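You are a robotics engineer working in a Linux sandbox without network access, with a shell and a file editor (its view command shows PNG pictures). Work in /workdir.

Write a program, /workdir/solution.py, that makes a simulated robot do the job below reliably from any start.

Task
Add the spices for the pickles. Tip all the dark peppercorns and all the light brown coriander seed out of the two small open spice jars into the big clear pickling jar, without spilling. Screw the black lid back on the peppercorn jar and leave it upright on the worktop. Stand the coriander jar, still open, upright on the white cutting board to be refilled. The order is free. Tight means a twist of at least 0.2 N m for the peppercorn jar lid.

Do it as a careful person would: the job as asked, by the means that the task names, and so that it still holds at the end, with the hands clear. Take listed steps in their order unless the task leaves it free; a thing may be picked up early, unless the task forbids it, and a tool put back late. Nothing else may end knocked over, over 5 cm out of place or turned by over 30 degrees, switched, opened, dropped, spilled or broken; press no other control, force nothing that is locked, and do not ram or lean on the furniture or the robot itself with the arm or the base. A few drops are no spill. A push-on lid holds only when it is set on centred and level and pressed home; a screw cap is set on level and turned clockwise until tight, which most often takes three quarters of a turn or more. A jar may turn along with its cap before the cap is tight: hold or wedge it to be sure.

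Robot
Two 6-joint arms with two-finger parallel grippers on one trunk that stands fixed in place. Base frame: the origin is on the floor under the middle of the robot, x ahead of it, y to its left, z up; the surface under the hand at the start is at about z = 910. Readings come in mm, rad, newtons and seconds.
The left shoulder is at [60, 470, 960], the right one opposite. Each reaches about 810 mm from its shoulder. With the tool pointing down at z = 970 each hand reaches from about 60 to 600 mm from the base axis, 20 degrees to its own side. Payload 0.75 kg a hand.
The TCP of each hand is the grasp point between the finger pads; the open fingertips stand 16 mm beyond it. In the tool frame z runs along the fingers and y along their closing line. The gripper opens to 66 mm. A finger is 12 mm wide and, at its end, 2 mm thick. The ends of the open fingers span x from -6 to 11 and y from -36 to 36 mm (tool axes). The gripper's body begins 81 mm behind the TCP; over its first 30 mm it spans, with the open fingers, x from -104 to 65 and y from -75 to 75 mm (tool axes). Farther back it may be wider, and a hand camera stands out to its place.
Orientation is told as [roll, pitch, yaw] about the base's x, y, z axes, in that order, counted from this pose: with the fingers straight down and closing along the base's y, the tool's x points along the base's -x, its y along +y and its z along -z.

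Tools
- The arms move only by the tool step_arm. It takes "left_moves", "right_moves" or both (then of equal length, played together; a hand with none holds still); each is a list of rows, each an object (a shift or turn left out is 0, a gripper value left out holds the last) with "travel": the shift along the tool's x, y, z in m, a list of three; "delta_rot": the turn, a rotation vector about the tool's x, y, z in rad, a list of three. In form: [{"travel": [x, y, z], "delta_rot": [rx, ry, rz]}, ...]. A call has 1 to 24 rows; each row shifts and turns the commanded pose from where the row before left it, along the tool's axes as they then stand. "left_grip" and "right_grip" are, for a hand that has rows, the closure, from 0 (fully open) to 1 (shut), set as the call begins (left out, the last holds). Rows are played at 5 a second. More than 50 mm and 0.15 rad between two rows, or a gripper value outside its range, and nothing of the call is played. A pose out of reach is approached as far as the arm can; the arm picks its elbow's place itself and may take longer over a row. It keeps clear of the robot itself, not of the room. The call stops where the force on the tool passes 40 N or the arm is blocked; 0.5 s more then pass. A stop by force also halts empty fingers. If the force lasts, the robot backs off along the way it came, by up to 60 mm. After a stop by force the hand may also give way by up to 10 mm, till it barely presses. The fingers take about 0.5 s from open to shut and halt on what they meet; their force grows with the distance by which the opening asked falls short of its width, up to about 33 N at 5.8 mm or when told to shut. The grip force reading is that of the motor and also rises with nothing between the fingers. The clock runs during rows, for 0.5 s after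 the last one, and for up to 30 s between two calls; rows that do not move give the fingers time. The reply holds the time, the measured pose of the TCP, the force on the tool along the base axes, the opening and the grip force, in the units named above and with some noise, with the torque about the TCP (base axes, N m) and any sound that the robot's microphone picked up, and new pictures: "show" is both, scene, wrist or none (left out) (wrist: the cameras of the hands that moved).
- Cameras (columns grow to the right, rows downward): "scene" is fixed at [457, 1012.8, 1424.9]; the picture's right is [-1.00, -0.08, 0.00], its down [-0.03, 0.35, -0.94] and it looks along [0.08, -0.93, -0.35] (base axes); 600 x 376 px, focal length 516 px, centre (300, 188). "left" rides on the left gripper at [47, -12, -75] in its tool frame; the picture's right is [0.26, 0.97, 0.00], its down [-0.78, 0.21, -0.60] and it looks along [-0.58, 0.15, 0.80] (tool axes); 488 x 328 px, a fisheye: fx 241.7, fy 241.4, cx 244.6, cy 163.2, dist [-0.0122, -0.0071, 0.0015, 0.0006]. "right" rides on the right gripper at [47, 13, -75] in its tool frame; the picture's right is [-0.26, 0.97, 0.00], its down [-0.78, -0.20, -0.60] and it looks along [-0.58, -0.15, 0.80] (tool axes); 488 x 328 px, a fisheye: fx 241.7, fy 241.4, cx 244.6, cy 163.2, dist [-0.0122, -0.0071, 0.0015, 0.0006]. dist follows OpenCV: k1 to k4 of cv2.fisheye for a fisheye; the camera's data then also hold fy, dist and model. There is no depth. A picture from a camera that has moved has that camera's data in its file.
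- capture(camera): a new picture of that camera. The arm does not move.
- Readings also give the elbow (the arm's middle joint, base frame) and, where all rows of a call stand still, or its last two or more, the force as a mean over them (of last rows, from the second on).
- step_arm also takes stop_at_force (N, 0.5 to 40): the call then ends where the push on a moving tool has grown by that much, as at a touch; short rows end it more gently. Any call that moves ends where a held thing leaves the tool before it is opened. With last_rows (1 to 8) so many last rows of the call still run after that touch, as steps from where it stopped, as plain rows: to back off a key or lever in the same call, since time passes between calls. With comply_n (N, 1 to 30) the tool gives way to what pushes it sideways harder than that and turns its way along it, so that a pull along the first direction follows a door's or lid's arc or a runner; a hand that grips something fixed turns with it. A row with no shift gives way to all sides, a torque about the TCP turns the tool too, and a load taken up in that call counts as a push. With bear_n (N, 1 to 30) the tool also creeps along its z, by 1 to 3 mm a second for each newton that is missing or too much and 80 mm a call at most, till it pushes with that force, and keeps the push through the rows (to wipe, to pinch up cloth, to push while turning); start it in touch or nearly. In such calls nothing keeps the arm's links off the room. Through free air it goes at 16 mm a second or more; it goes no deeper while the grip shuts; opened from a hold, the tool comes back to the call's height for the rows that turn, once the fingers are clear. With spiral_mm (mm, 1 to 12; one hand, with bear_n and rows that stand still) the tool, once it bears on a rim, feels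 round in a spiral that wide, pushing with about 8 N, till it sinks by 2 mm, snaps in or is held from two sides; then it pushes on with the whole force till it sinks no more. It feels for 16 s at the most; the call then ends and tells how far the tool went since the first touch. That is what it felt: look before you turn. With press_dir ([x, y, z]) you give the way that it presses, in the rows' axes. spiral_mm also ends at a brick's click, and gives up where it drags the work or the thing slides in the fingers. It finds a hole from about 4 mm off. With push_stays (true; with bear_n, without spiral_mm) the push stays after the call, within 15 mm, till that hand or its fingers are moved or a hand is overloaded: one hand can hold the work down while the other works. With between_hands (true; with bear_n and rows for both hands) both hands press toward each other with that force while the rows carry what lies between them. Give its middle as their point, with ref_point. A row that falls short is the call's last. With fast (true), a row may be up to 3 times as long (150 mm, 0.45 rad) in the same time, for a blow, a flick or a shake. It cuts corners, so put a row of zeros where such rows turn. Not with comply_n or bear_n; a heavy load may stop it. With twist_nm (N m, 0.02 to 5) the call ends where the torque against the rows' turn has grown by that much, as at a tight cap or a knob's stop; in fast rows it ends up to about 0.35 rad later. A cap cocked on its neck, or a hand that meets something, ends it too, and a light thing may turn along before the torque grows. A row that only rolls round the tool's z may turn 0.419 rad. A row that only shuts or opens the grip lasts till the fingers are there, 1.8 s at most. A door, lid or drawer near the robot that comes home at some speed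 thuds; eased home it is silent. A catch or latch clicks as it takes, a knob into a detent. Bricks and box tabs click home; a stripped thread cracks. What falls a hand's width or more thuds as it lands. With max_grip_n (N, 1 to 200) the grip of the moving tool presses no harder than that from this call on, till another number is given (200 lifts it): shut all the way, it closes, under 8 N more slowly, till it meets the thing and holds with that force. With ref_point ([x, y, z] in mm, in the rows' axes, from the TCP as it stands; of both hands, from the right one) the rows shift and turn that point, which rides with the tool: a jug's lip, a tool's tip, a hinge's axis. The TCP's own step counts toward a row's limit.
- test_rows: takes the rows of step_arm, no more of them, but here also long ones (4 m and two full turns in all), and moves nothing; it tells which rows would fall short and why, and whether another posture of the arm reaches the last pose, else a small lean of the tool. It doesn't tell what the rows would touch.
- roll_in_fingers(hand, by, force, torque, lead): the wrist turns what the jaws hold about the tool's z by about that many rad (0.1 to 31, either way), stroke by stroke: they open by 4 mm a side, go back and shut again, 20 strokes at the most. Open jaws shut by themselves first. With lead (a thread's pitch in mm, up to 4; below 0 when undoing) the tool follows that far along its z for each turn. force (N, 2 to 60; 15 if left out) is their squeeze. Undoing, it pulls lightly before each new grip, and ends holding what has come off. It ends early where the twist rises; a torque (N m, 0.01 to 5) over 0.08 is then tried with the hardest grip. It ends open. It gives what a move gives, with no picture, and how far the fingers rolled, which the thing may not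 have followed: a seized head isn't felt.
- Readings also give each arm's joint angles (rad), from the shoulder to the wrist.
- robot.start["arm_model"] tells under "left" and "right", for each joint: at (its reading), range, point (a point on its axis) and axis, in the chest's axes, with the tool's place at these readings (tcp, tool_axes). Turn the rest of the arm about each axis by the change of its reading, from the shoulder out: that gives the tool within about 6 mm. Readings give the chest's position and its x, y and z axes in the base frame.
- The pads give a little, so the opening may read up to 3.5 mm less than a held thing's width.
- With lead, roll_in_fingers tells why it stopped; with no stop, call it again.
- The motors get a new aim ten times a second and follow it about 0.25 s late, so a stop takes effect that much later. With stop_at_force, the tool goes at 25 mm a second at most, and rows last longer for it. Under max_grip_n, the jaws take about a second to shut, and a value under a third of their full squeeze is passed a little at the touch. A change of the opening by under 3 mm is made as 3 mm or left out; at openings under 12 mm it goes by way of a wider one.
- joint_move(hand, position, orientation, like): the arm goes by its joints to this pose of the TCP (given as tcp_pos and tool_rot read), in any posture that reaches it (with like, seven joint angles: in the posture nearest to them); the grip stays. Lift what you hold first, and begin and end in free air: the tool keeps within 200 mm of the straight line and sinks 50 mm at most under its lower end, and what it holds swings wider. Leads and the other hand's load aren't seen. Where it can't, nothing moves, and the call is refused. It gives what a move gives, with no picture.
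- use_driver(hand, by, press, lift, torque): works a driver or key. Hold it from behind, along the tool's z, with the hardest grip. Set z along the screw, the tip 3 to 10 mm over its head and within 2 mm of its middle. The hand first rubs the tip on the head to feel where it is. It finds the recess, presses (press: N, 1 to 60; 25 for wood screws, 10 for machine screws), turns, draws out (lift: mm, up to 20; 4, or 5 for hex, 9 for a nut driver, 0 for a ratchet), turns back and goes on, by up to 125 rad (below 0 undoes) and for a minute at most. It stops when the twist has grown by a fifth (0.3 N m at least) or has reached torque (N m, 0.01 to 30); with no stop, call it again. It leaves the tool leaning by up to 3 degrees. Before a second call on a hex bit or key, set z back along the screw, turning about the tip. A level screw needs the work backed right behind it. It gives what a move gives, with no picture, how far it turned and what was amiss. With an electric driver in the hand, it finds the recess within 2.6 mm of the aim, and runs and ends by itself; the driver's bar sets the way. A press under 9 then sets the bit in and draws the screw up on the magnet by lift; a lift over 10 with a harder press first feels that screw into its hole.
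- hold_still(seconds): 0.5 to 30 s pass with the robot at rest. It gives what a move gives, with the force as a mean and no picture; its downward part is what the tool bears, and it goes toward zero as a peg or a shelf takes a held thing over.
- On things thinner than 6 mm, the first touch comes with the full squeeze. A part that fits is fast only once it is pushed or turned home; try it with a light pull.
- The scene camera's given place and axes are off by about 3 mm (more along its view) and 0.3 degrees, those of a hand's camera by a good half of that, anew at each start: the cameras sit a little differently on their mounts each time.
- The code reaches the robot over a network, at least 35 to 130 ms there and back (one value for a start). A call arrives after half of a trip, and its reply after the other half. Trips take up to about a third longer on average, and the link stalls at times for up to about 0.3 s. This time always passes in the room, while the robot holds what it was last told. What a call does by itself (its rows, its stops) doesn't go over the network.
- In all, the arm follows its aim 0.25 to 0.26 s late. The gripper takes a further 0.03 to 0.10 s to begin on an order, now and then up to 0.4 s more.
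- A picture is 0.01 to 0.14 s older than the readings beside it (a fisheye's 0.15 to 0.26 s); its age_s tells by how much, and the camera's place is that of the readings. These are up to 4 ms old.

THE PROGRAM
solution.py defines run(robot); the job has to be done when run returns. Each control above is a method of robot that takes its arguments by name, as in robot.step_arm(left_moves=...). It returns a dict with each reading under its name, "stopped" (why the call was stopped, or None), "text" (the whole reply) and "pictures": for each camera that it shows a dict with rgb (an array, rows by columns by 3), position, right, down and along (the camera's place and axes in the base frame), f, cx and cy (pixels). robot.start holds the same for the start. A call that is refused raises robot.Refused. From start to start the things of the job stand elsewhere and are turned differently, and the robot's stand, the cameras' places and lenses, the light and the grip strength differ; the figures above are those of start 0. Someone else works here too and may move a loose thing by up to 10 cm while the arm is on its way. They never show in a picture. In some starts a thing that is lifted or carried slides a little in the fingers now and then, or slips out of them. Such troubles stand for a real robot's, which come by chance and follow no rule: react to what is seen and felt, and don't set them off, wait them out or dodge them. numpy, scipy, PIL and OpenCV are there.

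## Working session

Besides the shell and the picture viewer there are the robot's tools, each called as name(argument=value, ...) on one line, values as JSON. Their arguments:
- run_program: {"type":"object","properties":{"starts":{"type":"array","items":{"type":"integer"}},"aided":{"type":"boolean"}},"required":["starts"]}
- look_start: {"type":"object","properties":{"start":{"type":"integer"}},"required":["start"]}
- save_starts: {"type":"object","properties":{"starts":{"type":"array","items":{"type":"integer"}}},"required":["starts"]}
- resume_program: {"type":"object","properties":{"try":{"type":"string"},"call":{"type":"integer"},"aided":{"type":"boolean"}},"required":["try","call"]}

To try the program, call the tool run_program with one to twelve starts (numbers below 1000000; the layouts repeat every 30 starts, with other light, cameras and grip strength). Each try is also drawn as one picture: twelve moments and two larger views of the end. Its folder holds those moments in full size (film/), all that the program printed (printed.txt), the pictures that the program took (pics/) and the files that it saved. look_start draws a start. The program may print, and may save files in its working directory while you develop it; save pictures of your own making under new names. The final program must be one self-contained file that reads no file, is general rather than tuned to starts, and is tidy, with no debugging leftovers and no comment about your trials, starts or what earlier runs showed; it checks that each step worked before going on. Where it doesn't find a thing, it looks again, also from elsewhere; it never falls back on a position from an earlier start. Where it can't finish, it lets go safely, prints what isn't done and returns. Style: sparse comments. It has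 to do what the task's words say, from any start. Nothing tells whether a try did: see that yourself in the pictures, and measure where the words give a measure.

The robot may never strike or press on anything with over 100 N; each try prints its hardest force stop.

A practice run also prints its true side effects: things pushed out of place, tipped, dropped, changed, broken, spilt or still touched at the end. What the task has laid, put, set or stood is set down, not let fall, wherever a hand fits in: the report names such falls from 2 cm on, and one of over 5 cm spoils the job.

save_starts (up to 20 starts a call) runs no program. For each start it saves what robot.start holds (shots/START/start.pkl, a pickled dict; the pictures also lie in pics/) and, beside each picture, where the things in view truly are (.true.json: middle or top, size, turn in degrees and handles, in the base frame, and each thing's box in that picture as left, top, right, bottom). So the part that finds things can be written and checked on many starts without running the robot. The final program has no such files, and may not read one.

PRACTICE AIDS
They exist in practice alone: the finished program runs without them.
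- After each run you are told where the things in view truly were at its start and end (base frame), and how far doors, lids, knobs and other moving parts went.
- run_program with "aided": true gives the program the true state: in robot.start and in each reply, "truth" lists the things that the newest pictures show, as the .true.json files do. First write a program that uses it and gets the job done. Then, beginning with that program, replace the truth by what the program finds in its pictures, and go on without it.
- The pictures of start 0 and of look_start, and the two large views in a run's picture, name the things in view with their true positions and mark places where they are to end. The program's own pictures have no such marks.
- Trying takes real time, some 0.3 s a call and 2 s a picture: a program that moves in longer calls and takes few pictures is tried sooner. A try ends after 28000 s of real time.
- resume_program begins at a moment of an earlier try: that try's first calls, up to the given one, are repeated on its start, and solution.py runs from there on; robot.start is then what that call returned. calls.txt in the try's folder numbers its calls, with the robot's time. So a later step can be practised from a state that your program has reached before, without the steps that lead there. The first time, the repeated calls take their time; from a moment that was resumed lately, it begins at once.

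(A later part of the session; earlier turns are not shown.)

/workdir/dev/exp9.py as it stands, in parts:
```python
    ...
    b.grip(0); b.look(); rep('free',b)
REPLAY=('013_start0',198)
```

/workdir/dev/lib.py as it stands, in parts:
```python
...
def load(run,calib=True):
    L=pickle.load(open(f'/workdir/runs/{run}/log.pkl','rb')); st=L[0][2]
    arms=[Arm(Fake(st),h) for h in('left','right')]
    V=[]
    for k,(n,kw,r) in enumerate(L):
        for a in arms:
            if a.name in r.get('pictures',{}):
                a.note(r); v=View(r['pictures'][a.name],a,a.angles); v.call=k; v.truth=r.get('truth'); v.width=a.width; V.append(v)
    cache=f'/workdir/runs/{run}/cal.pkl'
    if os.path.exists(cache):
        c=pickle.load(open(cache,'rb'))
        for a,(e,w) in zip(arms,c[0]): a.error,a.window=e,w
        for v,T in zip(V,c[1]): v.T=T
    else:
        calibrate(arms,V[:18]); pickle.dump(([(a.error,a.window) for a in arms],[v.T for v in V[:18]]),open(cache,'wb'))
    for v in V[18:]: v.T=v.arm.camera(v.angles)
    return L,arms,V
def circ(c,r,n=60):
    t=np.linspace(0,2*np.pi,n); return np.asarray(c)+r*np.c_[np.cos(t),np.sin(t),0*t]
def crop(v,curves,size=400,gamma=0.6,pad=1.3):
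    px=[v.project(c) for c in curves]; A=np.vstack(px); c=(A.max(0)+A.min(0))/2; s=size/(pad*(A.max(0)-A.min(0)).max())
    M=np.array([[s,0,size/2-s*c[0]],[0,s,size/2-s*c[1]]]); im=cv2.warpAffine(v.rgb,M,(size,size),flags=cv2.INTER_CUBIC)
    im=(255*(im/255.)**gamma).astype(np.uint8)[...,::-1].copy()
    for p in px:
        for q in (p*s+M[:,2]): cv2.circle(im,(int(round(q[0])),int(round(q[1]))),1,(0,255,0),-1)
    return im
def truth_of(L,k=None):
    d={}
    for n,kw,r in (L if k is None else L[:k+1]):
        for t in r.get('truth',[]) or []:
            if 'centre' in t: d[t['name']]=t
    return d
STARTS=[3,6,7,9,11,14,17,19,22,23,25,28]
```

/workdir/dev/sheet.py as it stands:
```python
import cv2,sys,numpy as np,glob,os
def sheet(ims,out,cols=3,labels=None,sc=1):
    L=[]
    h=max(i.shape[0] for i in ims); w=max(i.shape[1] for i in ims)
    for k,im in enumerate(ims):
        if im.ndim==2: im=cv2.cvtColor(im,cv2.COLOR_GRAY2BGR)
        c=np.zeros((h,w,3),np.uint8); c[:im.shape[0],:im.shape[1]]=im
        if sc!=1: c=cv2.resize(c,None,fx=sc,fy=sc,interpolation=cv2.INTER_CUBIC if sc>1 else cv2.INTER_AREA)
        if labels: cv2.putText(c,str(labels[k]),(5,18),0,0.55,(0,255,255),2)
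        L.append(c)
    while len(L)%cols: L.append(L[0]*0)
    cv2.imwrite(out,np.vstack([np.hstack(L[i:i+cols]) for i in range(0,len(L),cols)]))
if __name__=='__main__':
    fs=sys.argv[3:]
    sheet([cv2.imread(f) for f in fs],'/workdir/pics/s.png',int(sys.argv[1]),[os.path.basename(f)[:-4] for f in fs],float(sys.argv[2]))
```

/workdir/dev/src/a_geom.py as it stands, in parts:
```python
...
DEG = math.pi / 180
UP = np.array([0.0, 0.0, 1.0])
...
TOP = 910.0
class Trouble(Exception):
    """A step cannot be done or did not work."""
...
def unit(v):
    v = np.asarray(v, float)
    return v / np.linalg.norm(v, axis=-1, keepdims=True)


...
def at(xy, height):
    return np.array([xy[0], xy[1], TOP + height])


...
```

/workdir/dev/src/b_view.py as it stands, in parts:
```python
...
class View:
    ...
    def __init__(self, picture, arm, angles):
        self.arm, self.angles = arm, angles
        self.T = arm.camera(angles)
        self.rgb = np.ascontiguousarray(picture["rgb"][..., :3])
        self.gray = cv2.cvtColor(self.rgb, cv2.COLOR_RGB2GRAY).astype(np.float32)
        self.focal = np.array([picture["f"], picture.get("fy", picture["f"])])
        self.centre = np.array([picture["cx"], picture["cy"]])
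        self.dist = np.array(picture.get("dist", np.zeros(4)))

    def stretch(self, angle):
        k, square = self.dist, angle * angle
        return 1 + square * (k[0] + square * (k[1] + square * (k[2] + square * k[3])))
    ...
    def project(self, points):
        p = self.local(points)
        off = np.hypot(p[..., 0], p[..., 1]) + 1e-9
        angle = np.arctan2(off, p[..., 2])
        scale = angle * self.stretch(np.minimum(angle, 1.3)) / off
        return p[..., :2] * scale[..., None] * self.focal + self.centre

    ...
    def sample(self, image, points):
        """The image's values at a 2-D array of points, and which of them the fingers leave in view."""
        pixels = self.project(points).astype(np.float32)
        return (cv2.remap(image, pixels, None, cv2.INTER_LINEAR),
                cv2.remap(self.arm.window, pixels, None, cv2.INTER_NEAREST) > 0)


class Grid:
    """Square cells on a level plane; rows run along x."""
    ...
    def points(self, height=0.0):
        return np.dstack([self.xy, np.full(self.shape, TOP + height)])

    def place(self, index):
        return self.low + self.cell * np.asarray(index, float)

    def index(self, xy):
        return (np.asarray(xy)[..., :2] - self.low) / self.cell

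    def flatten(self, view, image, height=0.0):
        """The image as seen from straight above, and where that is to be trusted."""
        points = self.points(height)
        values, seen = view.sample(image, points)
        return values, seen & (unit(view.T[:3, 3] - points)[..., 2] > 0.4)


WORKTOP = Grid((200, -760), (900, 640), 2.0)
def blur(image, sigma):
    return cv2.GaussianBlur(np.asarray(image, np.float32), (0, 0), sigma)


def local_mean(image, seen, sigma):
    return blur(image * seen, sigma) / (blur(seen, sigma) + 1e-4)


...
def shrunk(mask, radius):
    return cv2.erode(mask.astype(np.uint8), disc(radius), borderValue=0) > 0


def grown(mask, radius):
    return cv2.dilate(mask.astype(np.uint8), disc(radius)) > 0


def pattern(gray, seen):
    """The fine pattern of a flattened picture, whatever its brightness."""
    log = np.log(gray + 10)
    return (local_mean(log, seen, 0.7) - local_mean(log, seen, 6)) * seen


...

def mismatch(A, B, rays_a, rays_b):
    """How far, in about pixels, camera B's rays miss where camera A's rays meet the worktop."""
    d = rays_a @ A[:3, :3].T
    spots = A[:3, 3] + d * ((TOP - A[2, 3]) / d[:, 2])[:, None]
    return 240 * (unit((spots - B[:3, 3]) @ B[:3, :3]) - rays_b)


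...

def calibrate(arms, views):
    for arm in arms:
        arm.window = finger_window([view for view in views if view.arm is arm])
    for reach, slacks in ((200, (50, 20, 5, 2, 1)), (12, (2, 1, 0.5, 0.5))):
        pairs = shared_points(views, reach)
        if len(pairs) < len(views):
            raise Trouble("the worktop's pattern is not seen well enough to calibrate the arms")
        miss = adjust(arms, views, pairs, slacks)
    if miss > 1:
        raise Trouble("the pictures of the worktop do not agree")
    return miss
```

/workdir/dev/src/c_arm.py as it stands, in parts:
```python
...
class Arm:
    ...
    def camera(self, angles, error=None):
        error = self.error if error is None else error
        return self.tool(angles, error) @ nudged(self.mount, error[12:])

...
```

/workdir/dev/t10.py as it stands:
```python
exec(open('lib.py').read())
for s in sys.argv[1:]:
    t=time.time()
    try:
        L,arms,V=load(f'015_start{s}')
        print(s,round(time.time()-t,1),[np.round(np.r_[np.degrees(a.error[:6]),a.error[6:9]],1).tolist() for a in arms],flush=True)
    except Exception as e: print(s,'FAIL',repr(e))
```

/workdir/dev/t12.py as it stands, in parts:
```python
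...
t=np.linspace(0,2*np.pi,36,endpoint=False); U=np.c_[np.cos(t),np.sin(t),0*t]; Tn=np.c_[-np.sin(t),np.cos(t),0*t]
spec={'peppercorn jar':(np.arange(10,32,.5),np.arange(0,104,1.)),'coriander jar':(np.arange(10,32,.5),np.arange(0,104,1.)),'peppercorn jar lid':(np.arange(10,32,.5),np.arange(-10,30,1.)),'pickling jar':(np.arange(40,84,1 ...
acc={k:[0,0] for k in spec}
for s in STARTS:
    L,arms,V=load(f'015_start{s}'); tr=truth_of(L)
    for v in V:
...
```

View /workdir/pics/s.png

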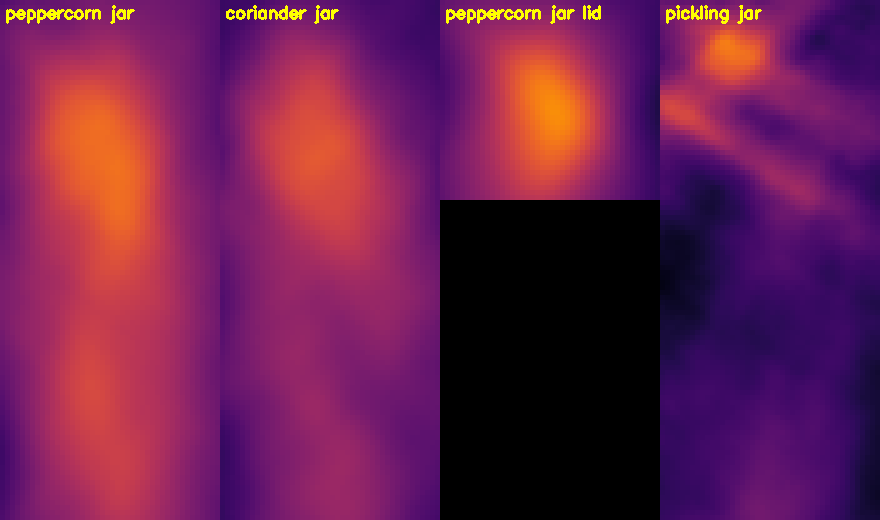

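```bash
cd /workdir/dev; cat > t13.py <<'EOF'
exec(open('lib.py').read())
def edges(v,s=0.7,eps=0.05):
    log=blur(np.log(v.rgb+15.0),s)
    gx=cv2.Sobel(log,-1,1,0)/8; gy=cv2.Sobel(log,-1,0,1)/8
    a=(gx*gx-gy*gy).mean(2); b=(2*gx*gy).mean(2); e=(gx*gx+gy*gy).mean(2)
    a,b,e=[blur(x,0.6) for x in (a,b,e)]
    E=np.dstack([a,b])/(e+eps**2+0.5*blur(e,4))[...,None]
    return (E-0.7*blur(E,5)).astype(np.float32)
def agree(v,P,Tn):
    px=v.project(P); d=v.project(P+Tn)-px; d=unit(d)
    e,seen=v.sample(v.E,P)
    return -(e[...,0]*(d[...,0]**2-d[...,1]**2)+e[...,1]*2*d[...,0]*d[...,1])*seen,seen
def circles(*rings,n=24):
    t=np.linspace(0,2*np.pi,n,endpoint=False); U=np.c_[np.cos(t),np.sin(t),0*t]; Tn=np.c_[-np.sin(t),np.cos(t),0*t]
    return np.vstack([r*U+h*UP for r,h in rings]),np.vstack([Tn]*len(rings))
shapes={'spice':(circles((19.5,80),(23,64),(21,15),n=16),['peppercorn jar','coriander jar']),'lid':(circles((20,14),(21,2),n=16),['peppercorn jar lid','coriander jar lid']),'big':(circles((53,189),n=40),['pickling jar'])}
G=Grid((260,-420),(680,460),4.0)
for s in sys.argv[1:]:
    L,arms,V=load(f'015_start{s}'); tr=truth_of(L); out=[]; t0=time.time()
    for v in V: v.E=edges(v)
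    for k,((P,Tn),names) in shapes.items():
        C=G.points().reshape(-1,3); A=np.zeros(len(C)); N=np.zeros(len(C))
        for v in V:
            mid=C+P.mean(0); ok=v.sample(v.gray,mid[:,None])[1][:,0]; d=np.linalg.norm(mid-v.T[:3,3],axis=1); ok&=d<650
            if not ok.any(): continue
            a,seen=agree(v,C[ok,None]+P,Tn); w=np.minimum(1,(330/d[ok])**2)
            A[ok]+=w*a.mean(1); N[ok]+=w*seen.mean(1)
        m=(A/np.sqrt((N+.5)*(N+4))*1).reshape(G.shape)
        pk=ndimage.maximum_filter(m,13)==m; idx=np.argwhere(pk); idx=idx[np.argsort(-m[pk])][:4]
        def nm(i):
            p=G.place(i); n=min(tr,key=lambda n:np.linalg.norm(p-tr[n]['centre'][:2])); e=np.linalg.norm(p-tr[n]['centre'][:2])
            return (''.join(w[0:2] for w in n.split())+'~%d'%e if e<30 else '(%d,%d)'%tuple(p))+' %.2f'%m[tuple(i)]
        out.append(k+': '+' '.join(nm(i) for i in idx[:len(names)+2]))
    print(s,'%.0fs'%(time.time()-t0),' | '.join(out),flush=True)
EOF
export OMP_NUM_THREADS=1 OPENBLAS_NUM_THREADS=1; (python3 t13.py 3 6 7 9 11 14 > /tmp/a.txt &  python3 t13.py 17 19 22 23 25 28 > /tmp/b.txt; wait); cat /tmp/a.txt /tmp/b.txt
```

```text
3 5s spice: peja~2 0.19 coja~2 0.15 pejali~0 0.12 cojali~1 0.08 | lid: pejali~0 0.31 cojali~1 0.25 peja~3 0.15 (568,-204) 0.13 | big: pija~4 0.19 (584,-276) 0.07 (580,-16) 0.06
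6 5s spice: peja~6 0.16 pejali~6 0.11 coja~4 0.10 cojali~6 0.08 | lid: pejali~2 0.32 cojali~5 0.22 (616,-304) 0.12 peja~4 0.11 | big: pija~2 0.17 (576,-380) 0.06 (624,-144) 0.05
7 5s spice: peja~5 0.21 coja~5 0.16 pejali~2 0.13 (656,-220) 0.07 | lid: pejali~2 0.33 cojali~2 0.24 peja~5 0.16 coja~5 0.12 | big: pija~5 0.17 (596,-236) 0.06 (628,-112) 0.06
9 5s spice: peja~3 0.19 coja~5 0.15 pejali~2 0.11 cojali~2 0.07 | lid: pejali~2 0.29 cojali~3 0.23 peja~3 0.16 (556,-300) 0.12 | big: pija~3 0.18 (564,-240) 0.06 (668,-224) 0.05
11 5s spice: peja~5 0.21 coja~10 0.17 pejali~4 0.10 cojali~6 0.07 | lid: pejali~4 0.31 cojali~4 0.24 peja~9 0.16 coja~4 0.14 | big: pija~8 0.16 (488,320) 0.07 (552,-276) 0.07
14 5s spice: peja~9 0.18 coja~10 0.12 pejali~10 0.12 (660,-216) 0.06 | lid: pejali~10 0.30 cojali~11 0.22 peja~10 0.12 (576,-140) 0.12 | big: pija~11 0.18 (600,-232) 0.08 (588,420) 0.07
17 5s spice: peja~6 0.22 coja~6 0.16 pejali~7 0.12 cojali~6 0.07 | lid: pejali~7 0.30 cojali~6 0.23 peja~6 0.19 picu~5 0.13 | big: pija~4 0.18 (560,-28) 0.06 (588,-232) 0.06
19 5s spice: peja~4 0.20 coja~8 0.18 pejali~5 0.11 picu~23 0.07 | lid: pejali~5 0.31 cojali~8 0.25 coja~9 0.15 peja~4 0.15 | big: pija~6 0.19 (580,-216) 0.06 (536,176) 0.05
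22 5s spice: peja~6 0.23 coja~4 0.18 pejali~7 0.12 cojali~5 0.08 | lid: pejali~7 0.34 cojali~5 0.25 peja~6 0.20 coja~7 0.11 | big: pija~9 0.19 (560,428) 0.06 (620,-404) 0.06
23 5s spice: peja~12 0.19 pejali~11 0.10 coja~12 0.08 picu~23 0.07 | lid: pejali~11 0.27 cojali~6 0.21 peja~14 0.17 (572,-112) 0.12 | big: pija~14 0.17 (588,432) 0.07 picu~24 0.06
25 5s spice: peja~2 0.24 coja~3 0.18 pejali~0 0.13 cojali~3 0.08 | lid: pejali~0 0.35 cojali~3 0.25 peja~2 0.18 (568,-204) 0.12 | big: pija~5 0.20 (588,-276) 0.06 (572,372) 0.06
28 5s spice: peja~2 0.24 coja~5 0.13 pejali~4 0.10 picu~12 0.07 | lid: pejali~4 0.30 cojali~3 0.21 peja~2 0.17 coja~3 0.13 | big: pija~2 0.20 (576,52) 0.06 (588,-212) 0.06
```

```bash
cd /workdir/dev; cat > t14.py <<'EOF'
exec(open('lib.py').read())
import warnings; warnings.simplefilter('ignore')
ims=[]
for s in sys.argv[1:]:
    L,arms,V=load(f'015_start{s}'); tr=truth_of(L)
    Ps=[];Ss=[];st=[]
    for v in V:
        g,seen=WORKTOP.flatten(v,v.gray); p=pattern(g,seen); Ps.append(p/np.sqrt(local_mean(p*p,seen,4)+0.03**2)); Ss.append(seen)
        im,_=WORKTOP.flatten(v,np.log(v.rgb+np.float32(15))); im-=np.median(im[seen&(WORKTOP.xy[...,0]>320)&(WORKTOP.xy[...,0]<520)],0); im[~seen]=np.nan; st.append(im)
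    C=[blur(a*b,4) for a,b in itertools.combinations(Ps,2)]
    C=np.sort(C,0)[-1]
    col=np.nan_to_num(np.nanmedian(st,0),nan=-3)
    ims+= [np.clip(C*255,0,255).astype(np.uint8)[::-1,::-1], np.clip(128*np.exp(col),0,255).astype(np.uint8)[::-1,::-1,::-1]]
sheet(ims,'/workdir/pics/s.png',2,None,1)
EOF
python3 t14.py 23 9 6 28
```

```text
(no output)
```

View /workdir/pics/s.png

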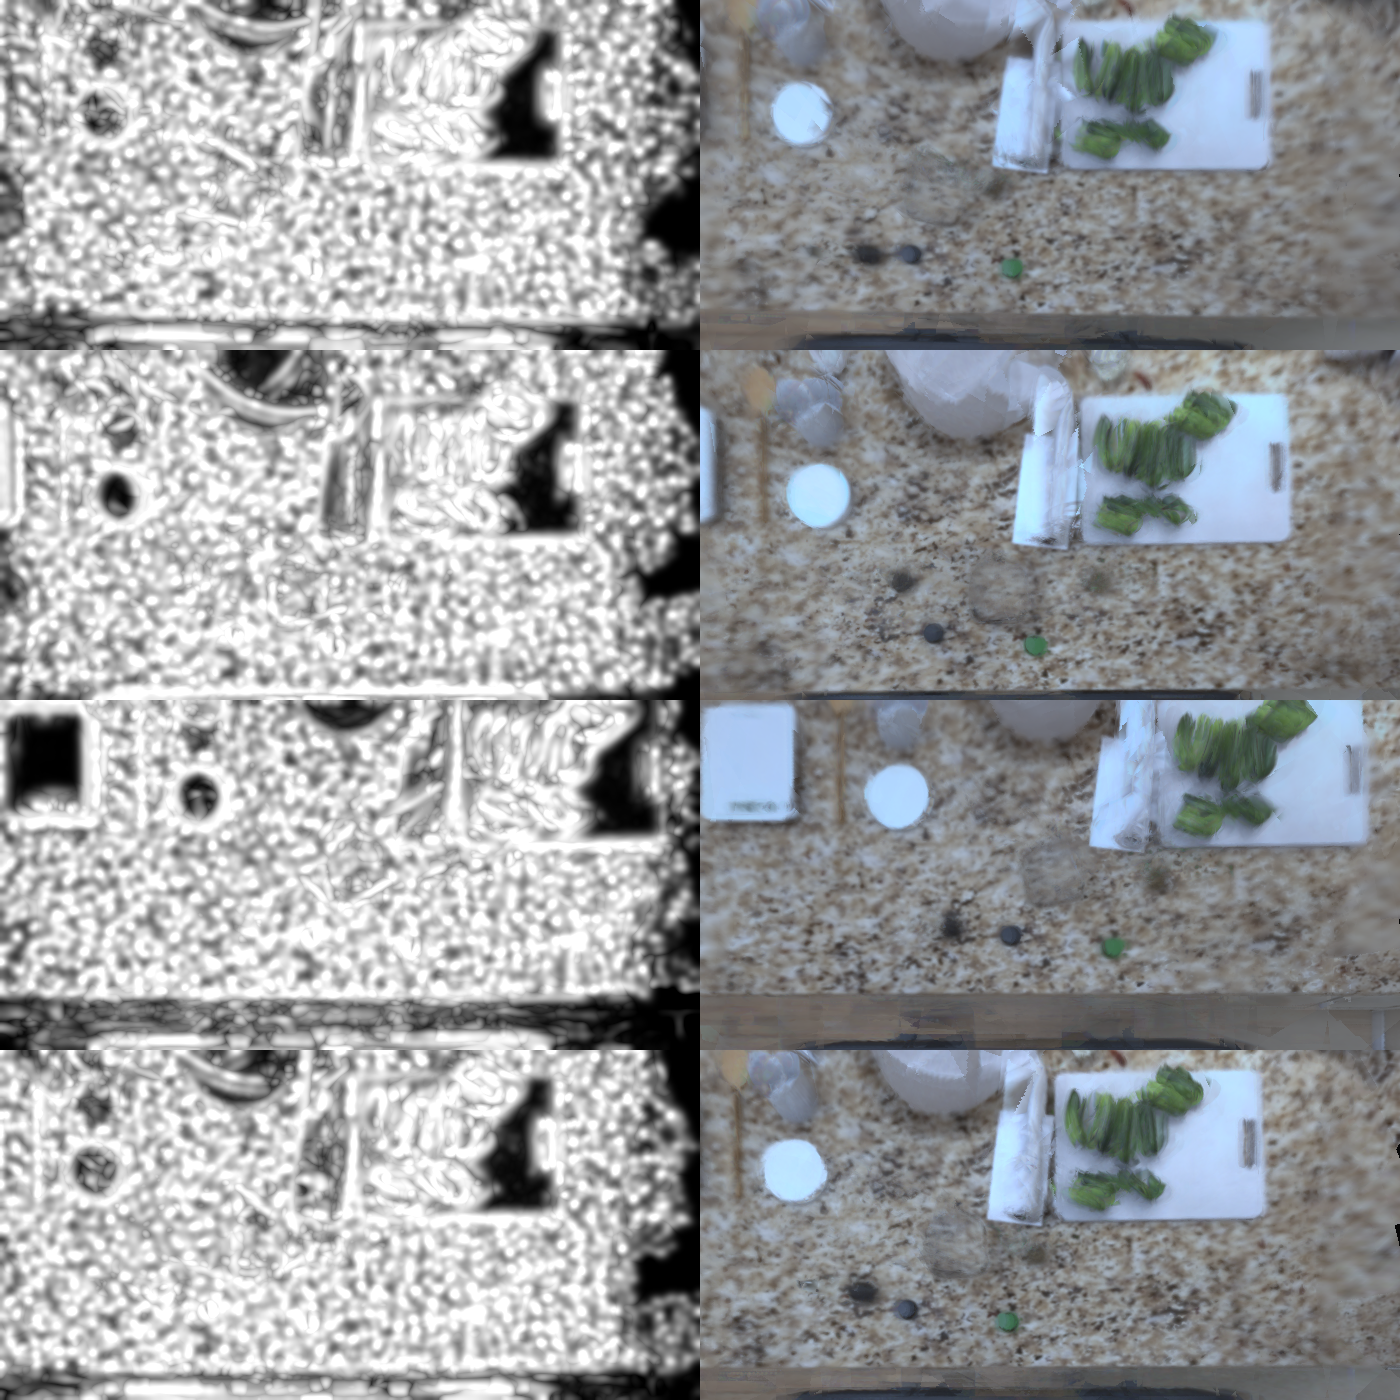

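```bash
cd /workdir/dev; cp ../runs/006_start0/cal.pkl ../runs/013_start0/; cat > t15.py <<'EOF'
exec(open('lib.py').read())
L,arms,V=load('013_start0')
print([(v.call,v.arm.name[0]) for v in V[18:]])
ims=[]
for v in V[18:]:
    if v.call not in (44,54,56,125,131,135,139,168,172,184): continue
    c=np.array(truth_of(L,v.call)['peppercorn jar']['centre'][:2],float)
    if v.call==56: c=c
    if v.call in(54,): pass
    c=c+[-1,0.5]
    ims.append(crop(v,[circ(at(c,h),r,40) for r,h in((20,78.5),(20,82),(18,93),(24,45),(24,1))],440,0.6,1.2)); cv2.putText(ims[-1],str(v.call),(5,20),0,.6,(0,255,255),2)
sheet(ims,'/workdir/pics/s.png',4)
EOF
python3 t15.py
```

```text
[(44, 'l'), (46, 'r'), (54, 'l'), (56, 'l'), (58, 'l'), (61, 'l'), (62, 'r'), (65, 'l'), (66, 'r'), (69, 'l'), (70, 'r'), (73, 'l'), (74, 'r'), (77, 'l'), (78, 'r'), (81, 'l'), (82, 'r'), (85, 'l'), (86, 'r'), (89, 'l'), (90, 'r'), (93, 'l'), (94, 'r'), (97, 'l'), (98, 'r'), (101, 'l'), (102, 'r'), (105, 'l'), (106, 'r'), (109, 'l'), (110, 'r'), (115, 'l'), (116, 'r'), (125, 'l'), (132, 'r'), (136, 'r'), (139, 'l'), (143, 'l'), (146, 'l'), (148, 'l'), (158, 'l'), (168, 'r'), (172, 'l'), (176, 'l'), (182, 'l'), (183, 'r'), (186, 'l'), (186, 'r'), (188, 'l'), (188, 'r'), (190, 'l'), (190, 'r'), (192, 'l'), (192, 'r'), (194, 'l'), (194, 'r'), (196, 'l'), (196, 'r'), (198, 'l'), (198, 'r')]
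```

View /workdir/pics/s.png

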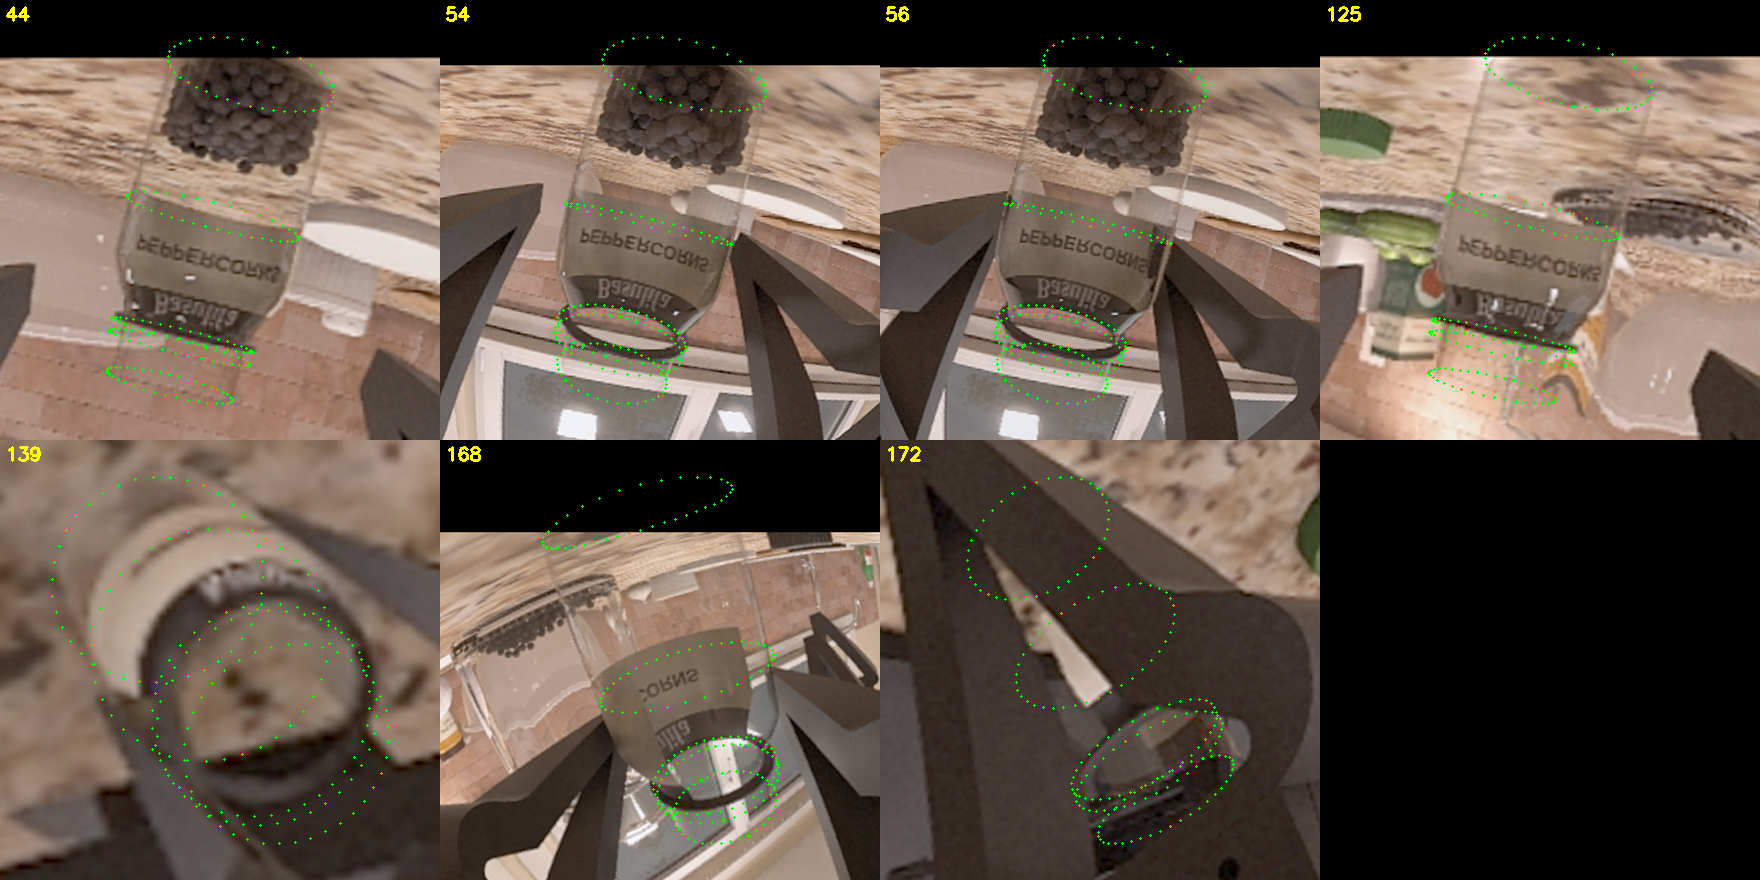

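```bash
cd /workdir/dev
python3 - <<'EOF'
s=open('src/b_view.py').read()
s=s.replace('''        self.dist = np.array(picture.get("dist", np.zeros(4)))
''','''        self.dist = np.array(picture.get("dist", np.zeros(4)))
        self.colour = blur(np.log(self.rgb + 15.0), 0.7)
        self.edges = edge_field(self.colour)
''')
s=s.replace('''def pattern(gray, seen):''','''def edge_field(colour):
    """At each pixel the edge's direction, with its angle doubled, as long as the edge stands out."""
    gx, gy = cv2.Sobel(colour, -1, 1, 0) / 8, cv2.Sobel(colour, -1, 0, 1) / 8
    xx, xy, yy = (blur(product.mean(axis=2), 0.6) for product in (gx * gx, gx * gy, gy * gy))
    field = np.dstack([yy - xx, -2 * xy]) / (xx + yy + 0.05 ** 2 + 0.5 * blur(xx + yy, 4))[..., None]
    return field - 0.7 * blur(field, 5)


def pattern(gray, seen):''')
s=s.replace('''        raise Trouble("the pictures of the worktop do not agree")
    return miss
''','''        raise Trouble("the pictures of the worktop do not agree")
    return np.vstack([on_worktop(views[i].T, a)[np.linalg.norm(mismatch(views[i].T, views[j].T, a, b), axis=1) < 1]
                      for i, j, a, b in pairs])
''')
s=s.replace('''def calibrate(arms, views):
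''','''def calibrate(arms, views):
    """Fit the arms' errors; returns the specks that were seen to lie in the worktop's plane."""
''')
s=s.replace('''def mismatch(A, B, rays_a, rays_b):
    """How far, in about pixels, camera B's rays miss where camera A's rays meet the worktop."""
    d = rays_a @ A[:3, :3].T
    spots = A[:3, 3] + d * ((TOP - A[2, 3]) / d[:, 2])[:, None]
    return 240 * (unit((spots - B[:3, 3]) @ B[:3, :3]) - rays_b)
''','''def on_worktop(camera, rays):
    d = rays @ camera[:3, :3].T
    return camera[:3, 3] + d * ((TOP - camera[2, 3]) / d[:, 2])[:, None]


def mismatch(A, B, rays_a, rays_b):
    """How far, in about pixels, camera B's rays miss where camera A's rays meet the worktop."""
    return 240 * (unit((on_worktop(A, rays_a) - B[:3, 3]) @ B[:3, :3]) - rays_b)
''')
open('src/b_view.py','w').write(s)
s=open('lib.py').read()
s=s.replace('''        for v,T in zip(V,c[1]): v.T=T
''','''        for v,T in zip(V,c[1]): v.T=T
        if len(c)>2: L[0][1]['specks']=c[2]
''').replace("calibrate(arms,V[:18]); pickle.dump(([(a.error,a.window) for a in arms],[v.T for v in V[:18]]),open(cache,'wb'))","L[0][1]['specks']=sp=calibrate(arms,V[:18]); pickle.dump(([(a.error,a.window) for a in arms],[v.T for v in V[:18]],sp),open(cache,'wb'))")
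open('lib.py','w').write(s)
EOF
rm ../runs/015_*/cal.pkl; export OMP_NUM_THREADS=1 OPENBLAS_NUM_THREADS=1; (python3 t10.py 3 6 7 9 11 14 > /tmp/a.txt &  python3 t10.py 17 19 22 23 25 28 > /tmp/b.txt; wait); grep -c FAIL /tmp/a.txt /tmp/b.txt
cat > t16.py <<'EOF'
exec(open('lib.py').read())
import warnings; warnings.simplefilter('ignore')
ims=[]
for s in STARTS[::2]+[23,28]:
    L,arms,V=load(f'015_start{s}'); sp=L[0][1]['specks']
    m=np.zeros(WORKTOP.shape,np.uint8); i=np.round(WORKTOP.index(sp)).astype(int); ok=((i>=0)&(i<WORKTOP.shape)).all(1); m[tuple(i[ok].T)]=1
    st=[]
    for v in V:
        im,seen=WORKTOP.flatten(v,v.colour,10); g=seen&grown(m,5)
        im-=np.median(im[g],0); im[~seen]=np.nan; st.append(im)
    col=np.nan_to_num(np.nanmedian(st,0),nan=0)
    im=np.clip(128*np.exp(col),0,255).astype(np.uint8)
    b=blur(col,3); pale=(b[...,2]-b[...,0]>0.2)&(b.mean(2)>0.15); green=b@[-.5,1,-.5]>0.12
    for mk,c in ((pale,(255,0,0)),(green,(0,255,0))): im[mk&~shrunk(mk,1)]=c
    im[m>0]=(255,255,0)
    ims.append(im[::-1,::-1,::-1])
sheet(ims,'/workdir/pics/s.png',2,None,1)
EOF
python3 t16.py
```

```text
/tmp/a.txt:0
/tmp/b.txt:0
```

View /workdir/pics/s.png

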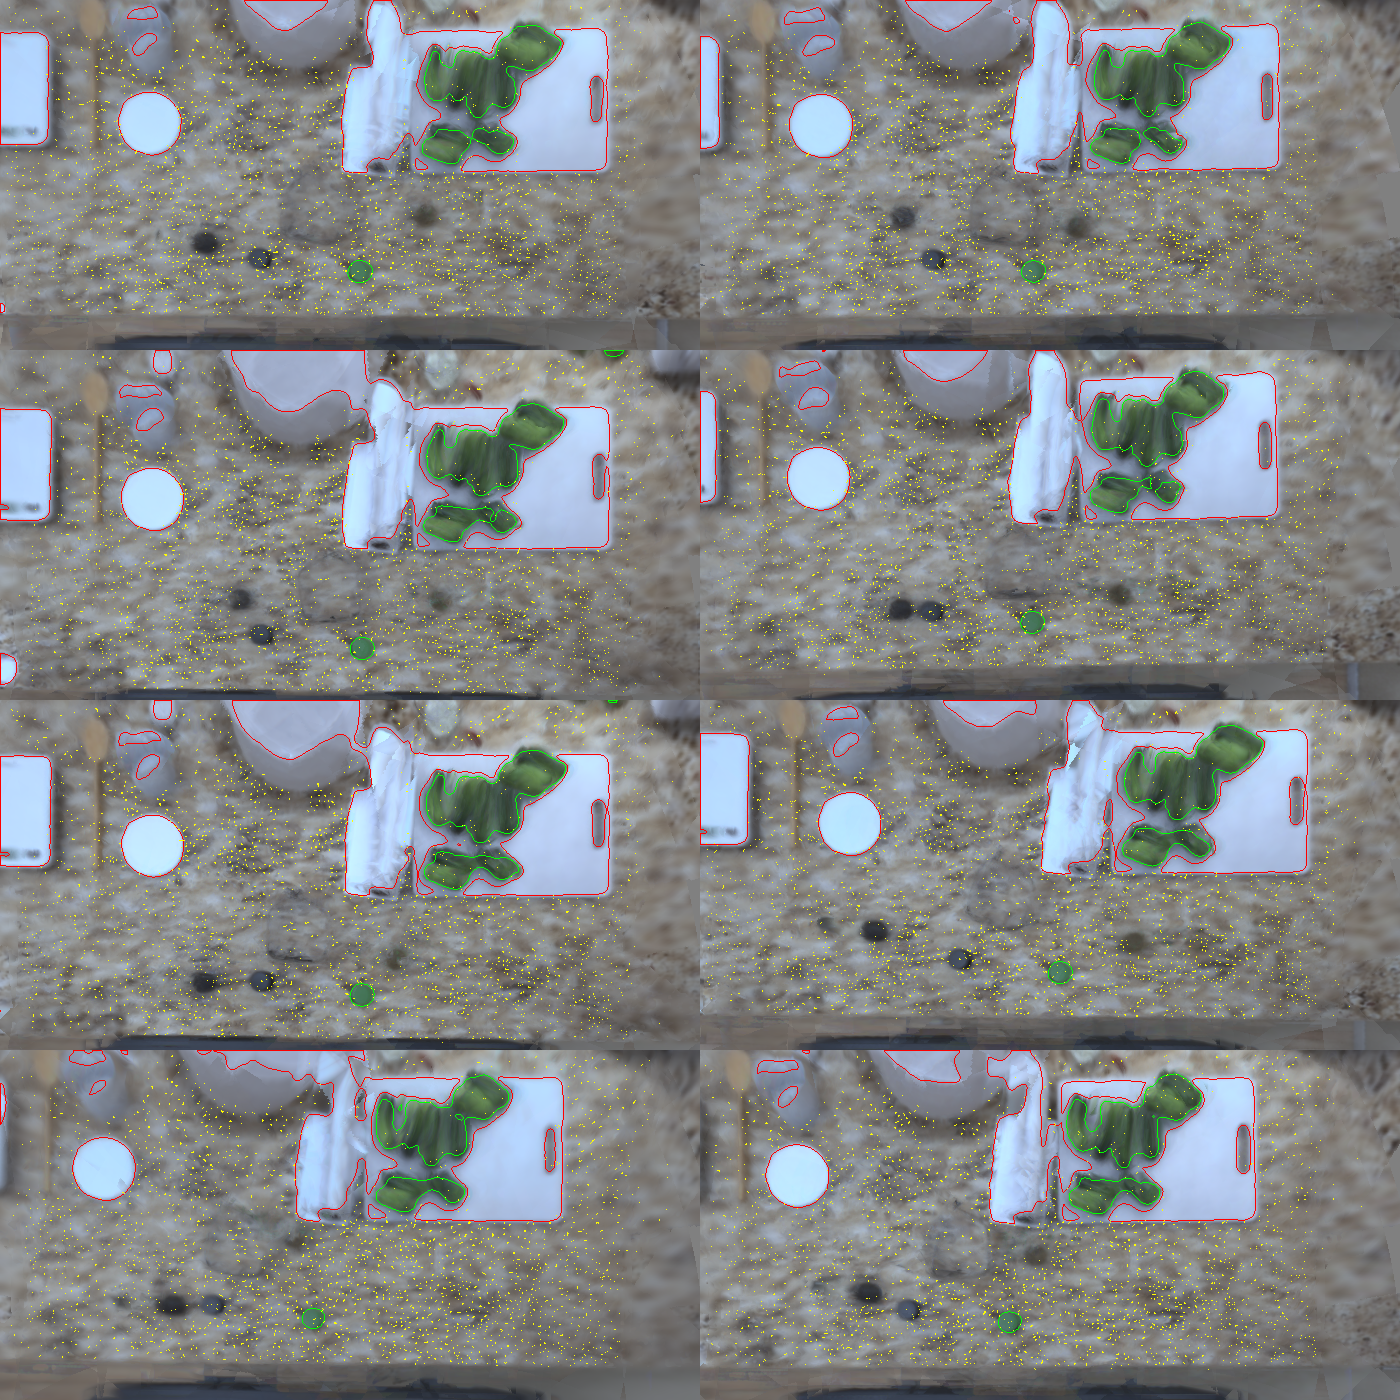

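```bash
cd /workdir/dev; cat > src/d_scene.py <<'EOF'


# ---------------------------------------------------------------- the things

def ring(radius, height, count, span=180):
    """Points and tangents of a level circle, `span` degrees to each side of the viewer (at +x)."""
    a = ((np.arange(count) + 0.5) * 2 / count - 1) * span * DEG
    return np.c_[radius * np.cos(a), radius * np.sin(a), np.full(count, height), -np.sin(a), np.cos(a), 0 * a]


def flanks(low, high, count):
    """Points and tangents of both sides of a silhouette, from one (radius, height) to another."""
    side = np.c_[np.linspace((0, *low), (0, *high), count),
                 np.tile(unit(np.subtract((0, *high), (0, *low))), (count, 1))]
    return np.vstack([side, side * [1, -1, 1, 1, -1, 1]])


class Thing:
    """A round thing: its bulk as (radius, height) drums, its edges, and where its tint shows."""

    def __init__(self, name, bulk, edges, tinted, plain, tint):
        self.name, self.bulk, self.tint = name, bulk, np.array(tint)
        self.edges, self.tinted, self.plain = np.vstack(edges), tinted[:, :3], plain[:, :3]
        self.foot = None

    def score(self, views, feet, axes=UP, tint=1.0):
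        """How well the views agree with the thing standing at each of these feet."""
        feet, axes = np.broadcast_arrays(np.atleast_2d(feet), axes)
        total, weight = np.zeros((2, len(feet)))
        for view in views:
            middles = feet + axes * self.edges[:, 2].mean()
            eye = view.T[:3, 3] - middles
            far = np.linalg.norm(eye, axis=1)
            use = view.sample(view.gray, middles[:, None])[1][:, 0] & (far < 650)
            if not use.any():
                continue
            side = unit(np.cross(axes[use], eye[use]))
            frames = np.stack([np.cross(side, axes[use]), side, axes[use]], axis=1)
            foot = feet[use, None]
            points = foot + self.edges[:, :3] @ frames
            dx, dy = unit(view.project(points + self.edges[:, 3:] @ frames) - view.project(points)).transpose(2, 0, 1)
            edge, seen = view.sample(view.edges, points)
            agree = np.mean(seen * (edge[..., 0] * (dx * dx - dy * dy) + edge[..., 1] * 2 * dx * dy), axis=1)
            if tint:
                (on, free_on), (off, free_off) = (view.sample(view.colour, foot + marks @ frames)
                                                  for marks in (self.tinted, self.plain))
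                contrast = (on.mean(axis=1) - off.mean(axis=1)) @ self.tint
                agree += tint * np.minimum(contrast, 0.15) * (free_on.all(axis=1) & free_off.all(axis=1))
            near = np.minimum(1, (330 / far[use]) ** 2)
            total[use] += near * agree
            weight[use] += near * seen.mean(axis=1)
        return total / (weight + 0.15 * len(views))


GREEN = (-1.0, 2.0, -1.0)
SPICE_EDGES = [ring(18.6, 77.7, 20), ring(24, 43.5, 10), flanks((24, 47), (24, 61), 3),
               flanks((23, 66), (19.5, 73), 2), flanks((21.5, 8), (21.5, 20), 2)]
LID_EDGES = [ring(20, 15, 20), ring(20, 0, 8, 90)]


def spice_jar(name, tint):
    return Thing(name, [(24, 93)], SPICE_EDGES, ring(18.6, 77.7, 8), flanks((32, 45), (30, 80), 3), tint)


def small_lid(name, tint):
    return Thing(name, [(20, 15)], LID_EDGES, ring(12, 15, 6), ring(30, 7, 8), tint)


def pickling_jar():
    return Thing("pickling jar", [(80, 150), (58, 190)], [ring(53, 189, 48)],
                 ring(53, 189, 16), ring(66, 189, 16), (-0.2, 0, 0.1))
EOF
cat > t17.py <<'EOF'
exec(open('lib.py').read())
things={'peppercorn jar':spice_jar('p',(-.1,-.2,0.05)),'coriander jar':spice_jar('c',GREEN),'peppercorn jar lid':small_lid('l',(-.1,-.4,.35)),'coriander jar lid':small_lid('g',np.array(GREEN)*.3),'pickling jar':pickling_jar()}
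G=Grid((260,-420),(680,460),4.0)
for s in sys.argv[1:]:
    L,arms,V=load(f'015_start{s}'); tr=truth_of(L); out=[]; t0=time.time()
    for k,th in things.items():
        m=th.score(V,G.points().reshape(-1,3)).reshape(G.shape)
        pk=ndimage.maximum_filter(m,13)==m; idx=np.argwhere(pk); idx=idx[np.argsort(-m[pk])][:3]
        def nm(i):
            p=G.place(i); n=min(tr,key=lambda n:np.linalg.norm(p-tr[n]['centre'][:2])); e=np.linalg.norm(p-tr[n]['centre'][:2])
            return ('*' if n==k and e<30 else ''.join(w[0] for w in n.split()) if e<30 else '?')+'%.2f'%m[tuple(i)]
        out.append(' '.join(nm(i) for i in idx))
    print(s,'%.0fs'%(time.time()-t0),' | '.join(out),flush=True)
EOF
export OMP_NUM_THREADS=1 OPENBLAS_NUM_THREADS=1; (python3 t17.py 3 6 7 9 11 14 > /tmp/a.txt &  python3 t17.py 17 19 22 23 25 28 > /tmp/b.txt; wait); cat /tmp/a.txt /tmp/b.txt
```

```text
3 8s *0.21 cj0.17 ?0.10 | *0.21 pj0.15 ?0.09 | *0.41 cjl0.24 pj0.17 | *0.36 pjl0.32 ?0.16 | *0.19 ?0.07 ?0.05
6 7s *0.21 cj0.15 ?0.10 | *0.19 pj0.14 ?0.09 | *0.42 cjl0.21 pj0.15 | pjl0.31 *0.31 ?0.13 | *0.15 ?0.05 ?0.05
7 7s *0.25 cj0.20 ?0.09 | *0.27 pj0.17 ?0.07 | *0.38 cjl0.23 pj0.19 | *0.34 pjl0.31 pc0.17 | *0.17 ?0.06 ?0.05
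9 8s *0.22 cj0.19 ?0.08 | *0.24 pj0.15 ?0.10 | *0.35 cjl0.22 pj0.21 | *0.31 pjl0.30 ?0.21 | *0.19 ?0.06 ?0.05
11 8s *0.23 cj0.18 ?0.09 | *0.23 pj0.17 ?0.09 | *0.38 cjl0.23 pj0.20 | *0.33 pjl0.30 ?0.18 | *0.17 ?0.06 ?0.06
14 7s *0.19 cj0.17 ?0.11 | *0.23 pj0.14 ?0.08 | *0.37 cjl0.22 pj0.17 | *0.30 pjl0.28 pc0.18 | *0.18 ?0.06 ?0.06
17 7s *0.23 cj0.15 ?0.09 | *0.19 pj0.17 ?0.10 | *0.36 pj0.23 cjl0.23 | *0.34 pjl0.28 pc0.20 | *0.18 ?0.06 ?0.06
19 8s cj0.21 *0.21 ?0.10 | *0.25 pj0.15 ?0.08 | *0.36 cjl0.25 pj0.17 | *0.35 pjl0.29 pc0.18 | *0.19 ?0.06 ?0.05
22 7s *0.25 cj0.21 ?0.09 | *0.24 pj0.15 ?0.10 | *0.42 cjl0.25 pj0.25 | *0.35 pjl0.33 ?0.19 | *0.20 ?0.06 ?0.06
23 8s *0.20 cj0.11 ?0.07 | *0.17 pj0.14 ?0.08 | *0.32 pj0.22 cjl0.20 | *0.28 pjl0.24 pc0.18 | *0.16 pc0.06 ?0.06
25 8s *0.22 cj0.18 ?0.11 | *0.22 pj0.17 ?0.08 | *0.44 cjl0.25 pj0.23 | pjl0.35 *0.35 ?0.19 | *0.19 ?0.06 ?0.05
28 8s *0.22 cj0.16 ?0.10 | *0.23 pj0.14 ?0.08 | *0.36 pj0.21 cjl0.20 | *0.30 pjl0.28 pc0.18 | *0.20 ?0.06 ?0.06
```

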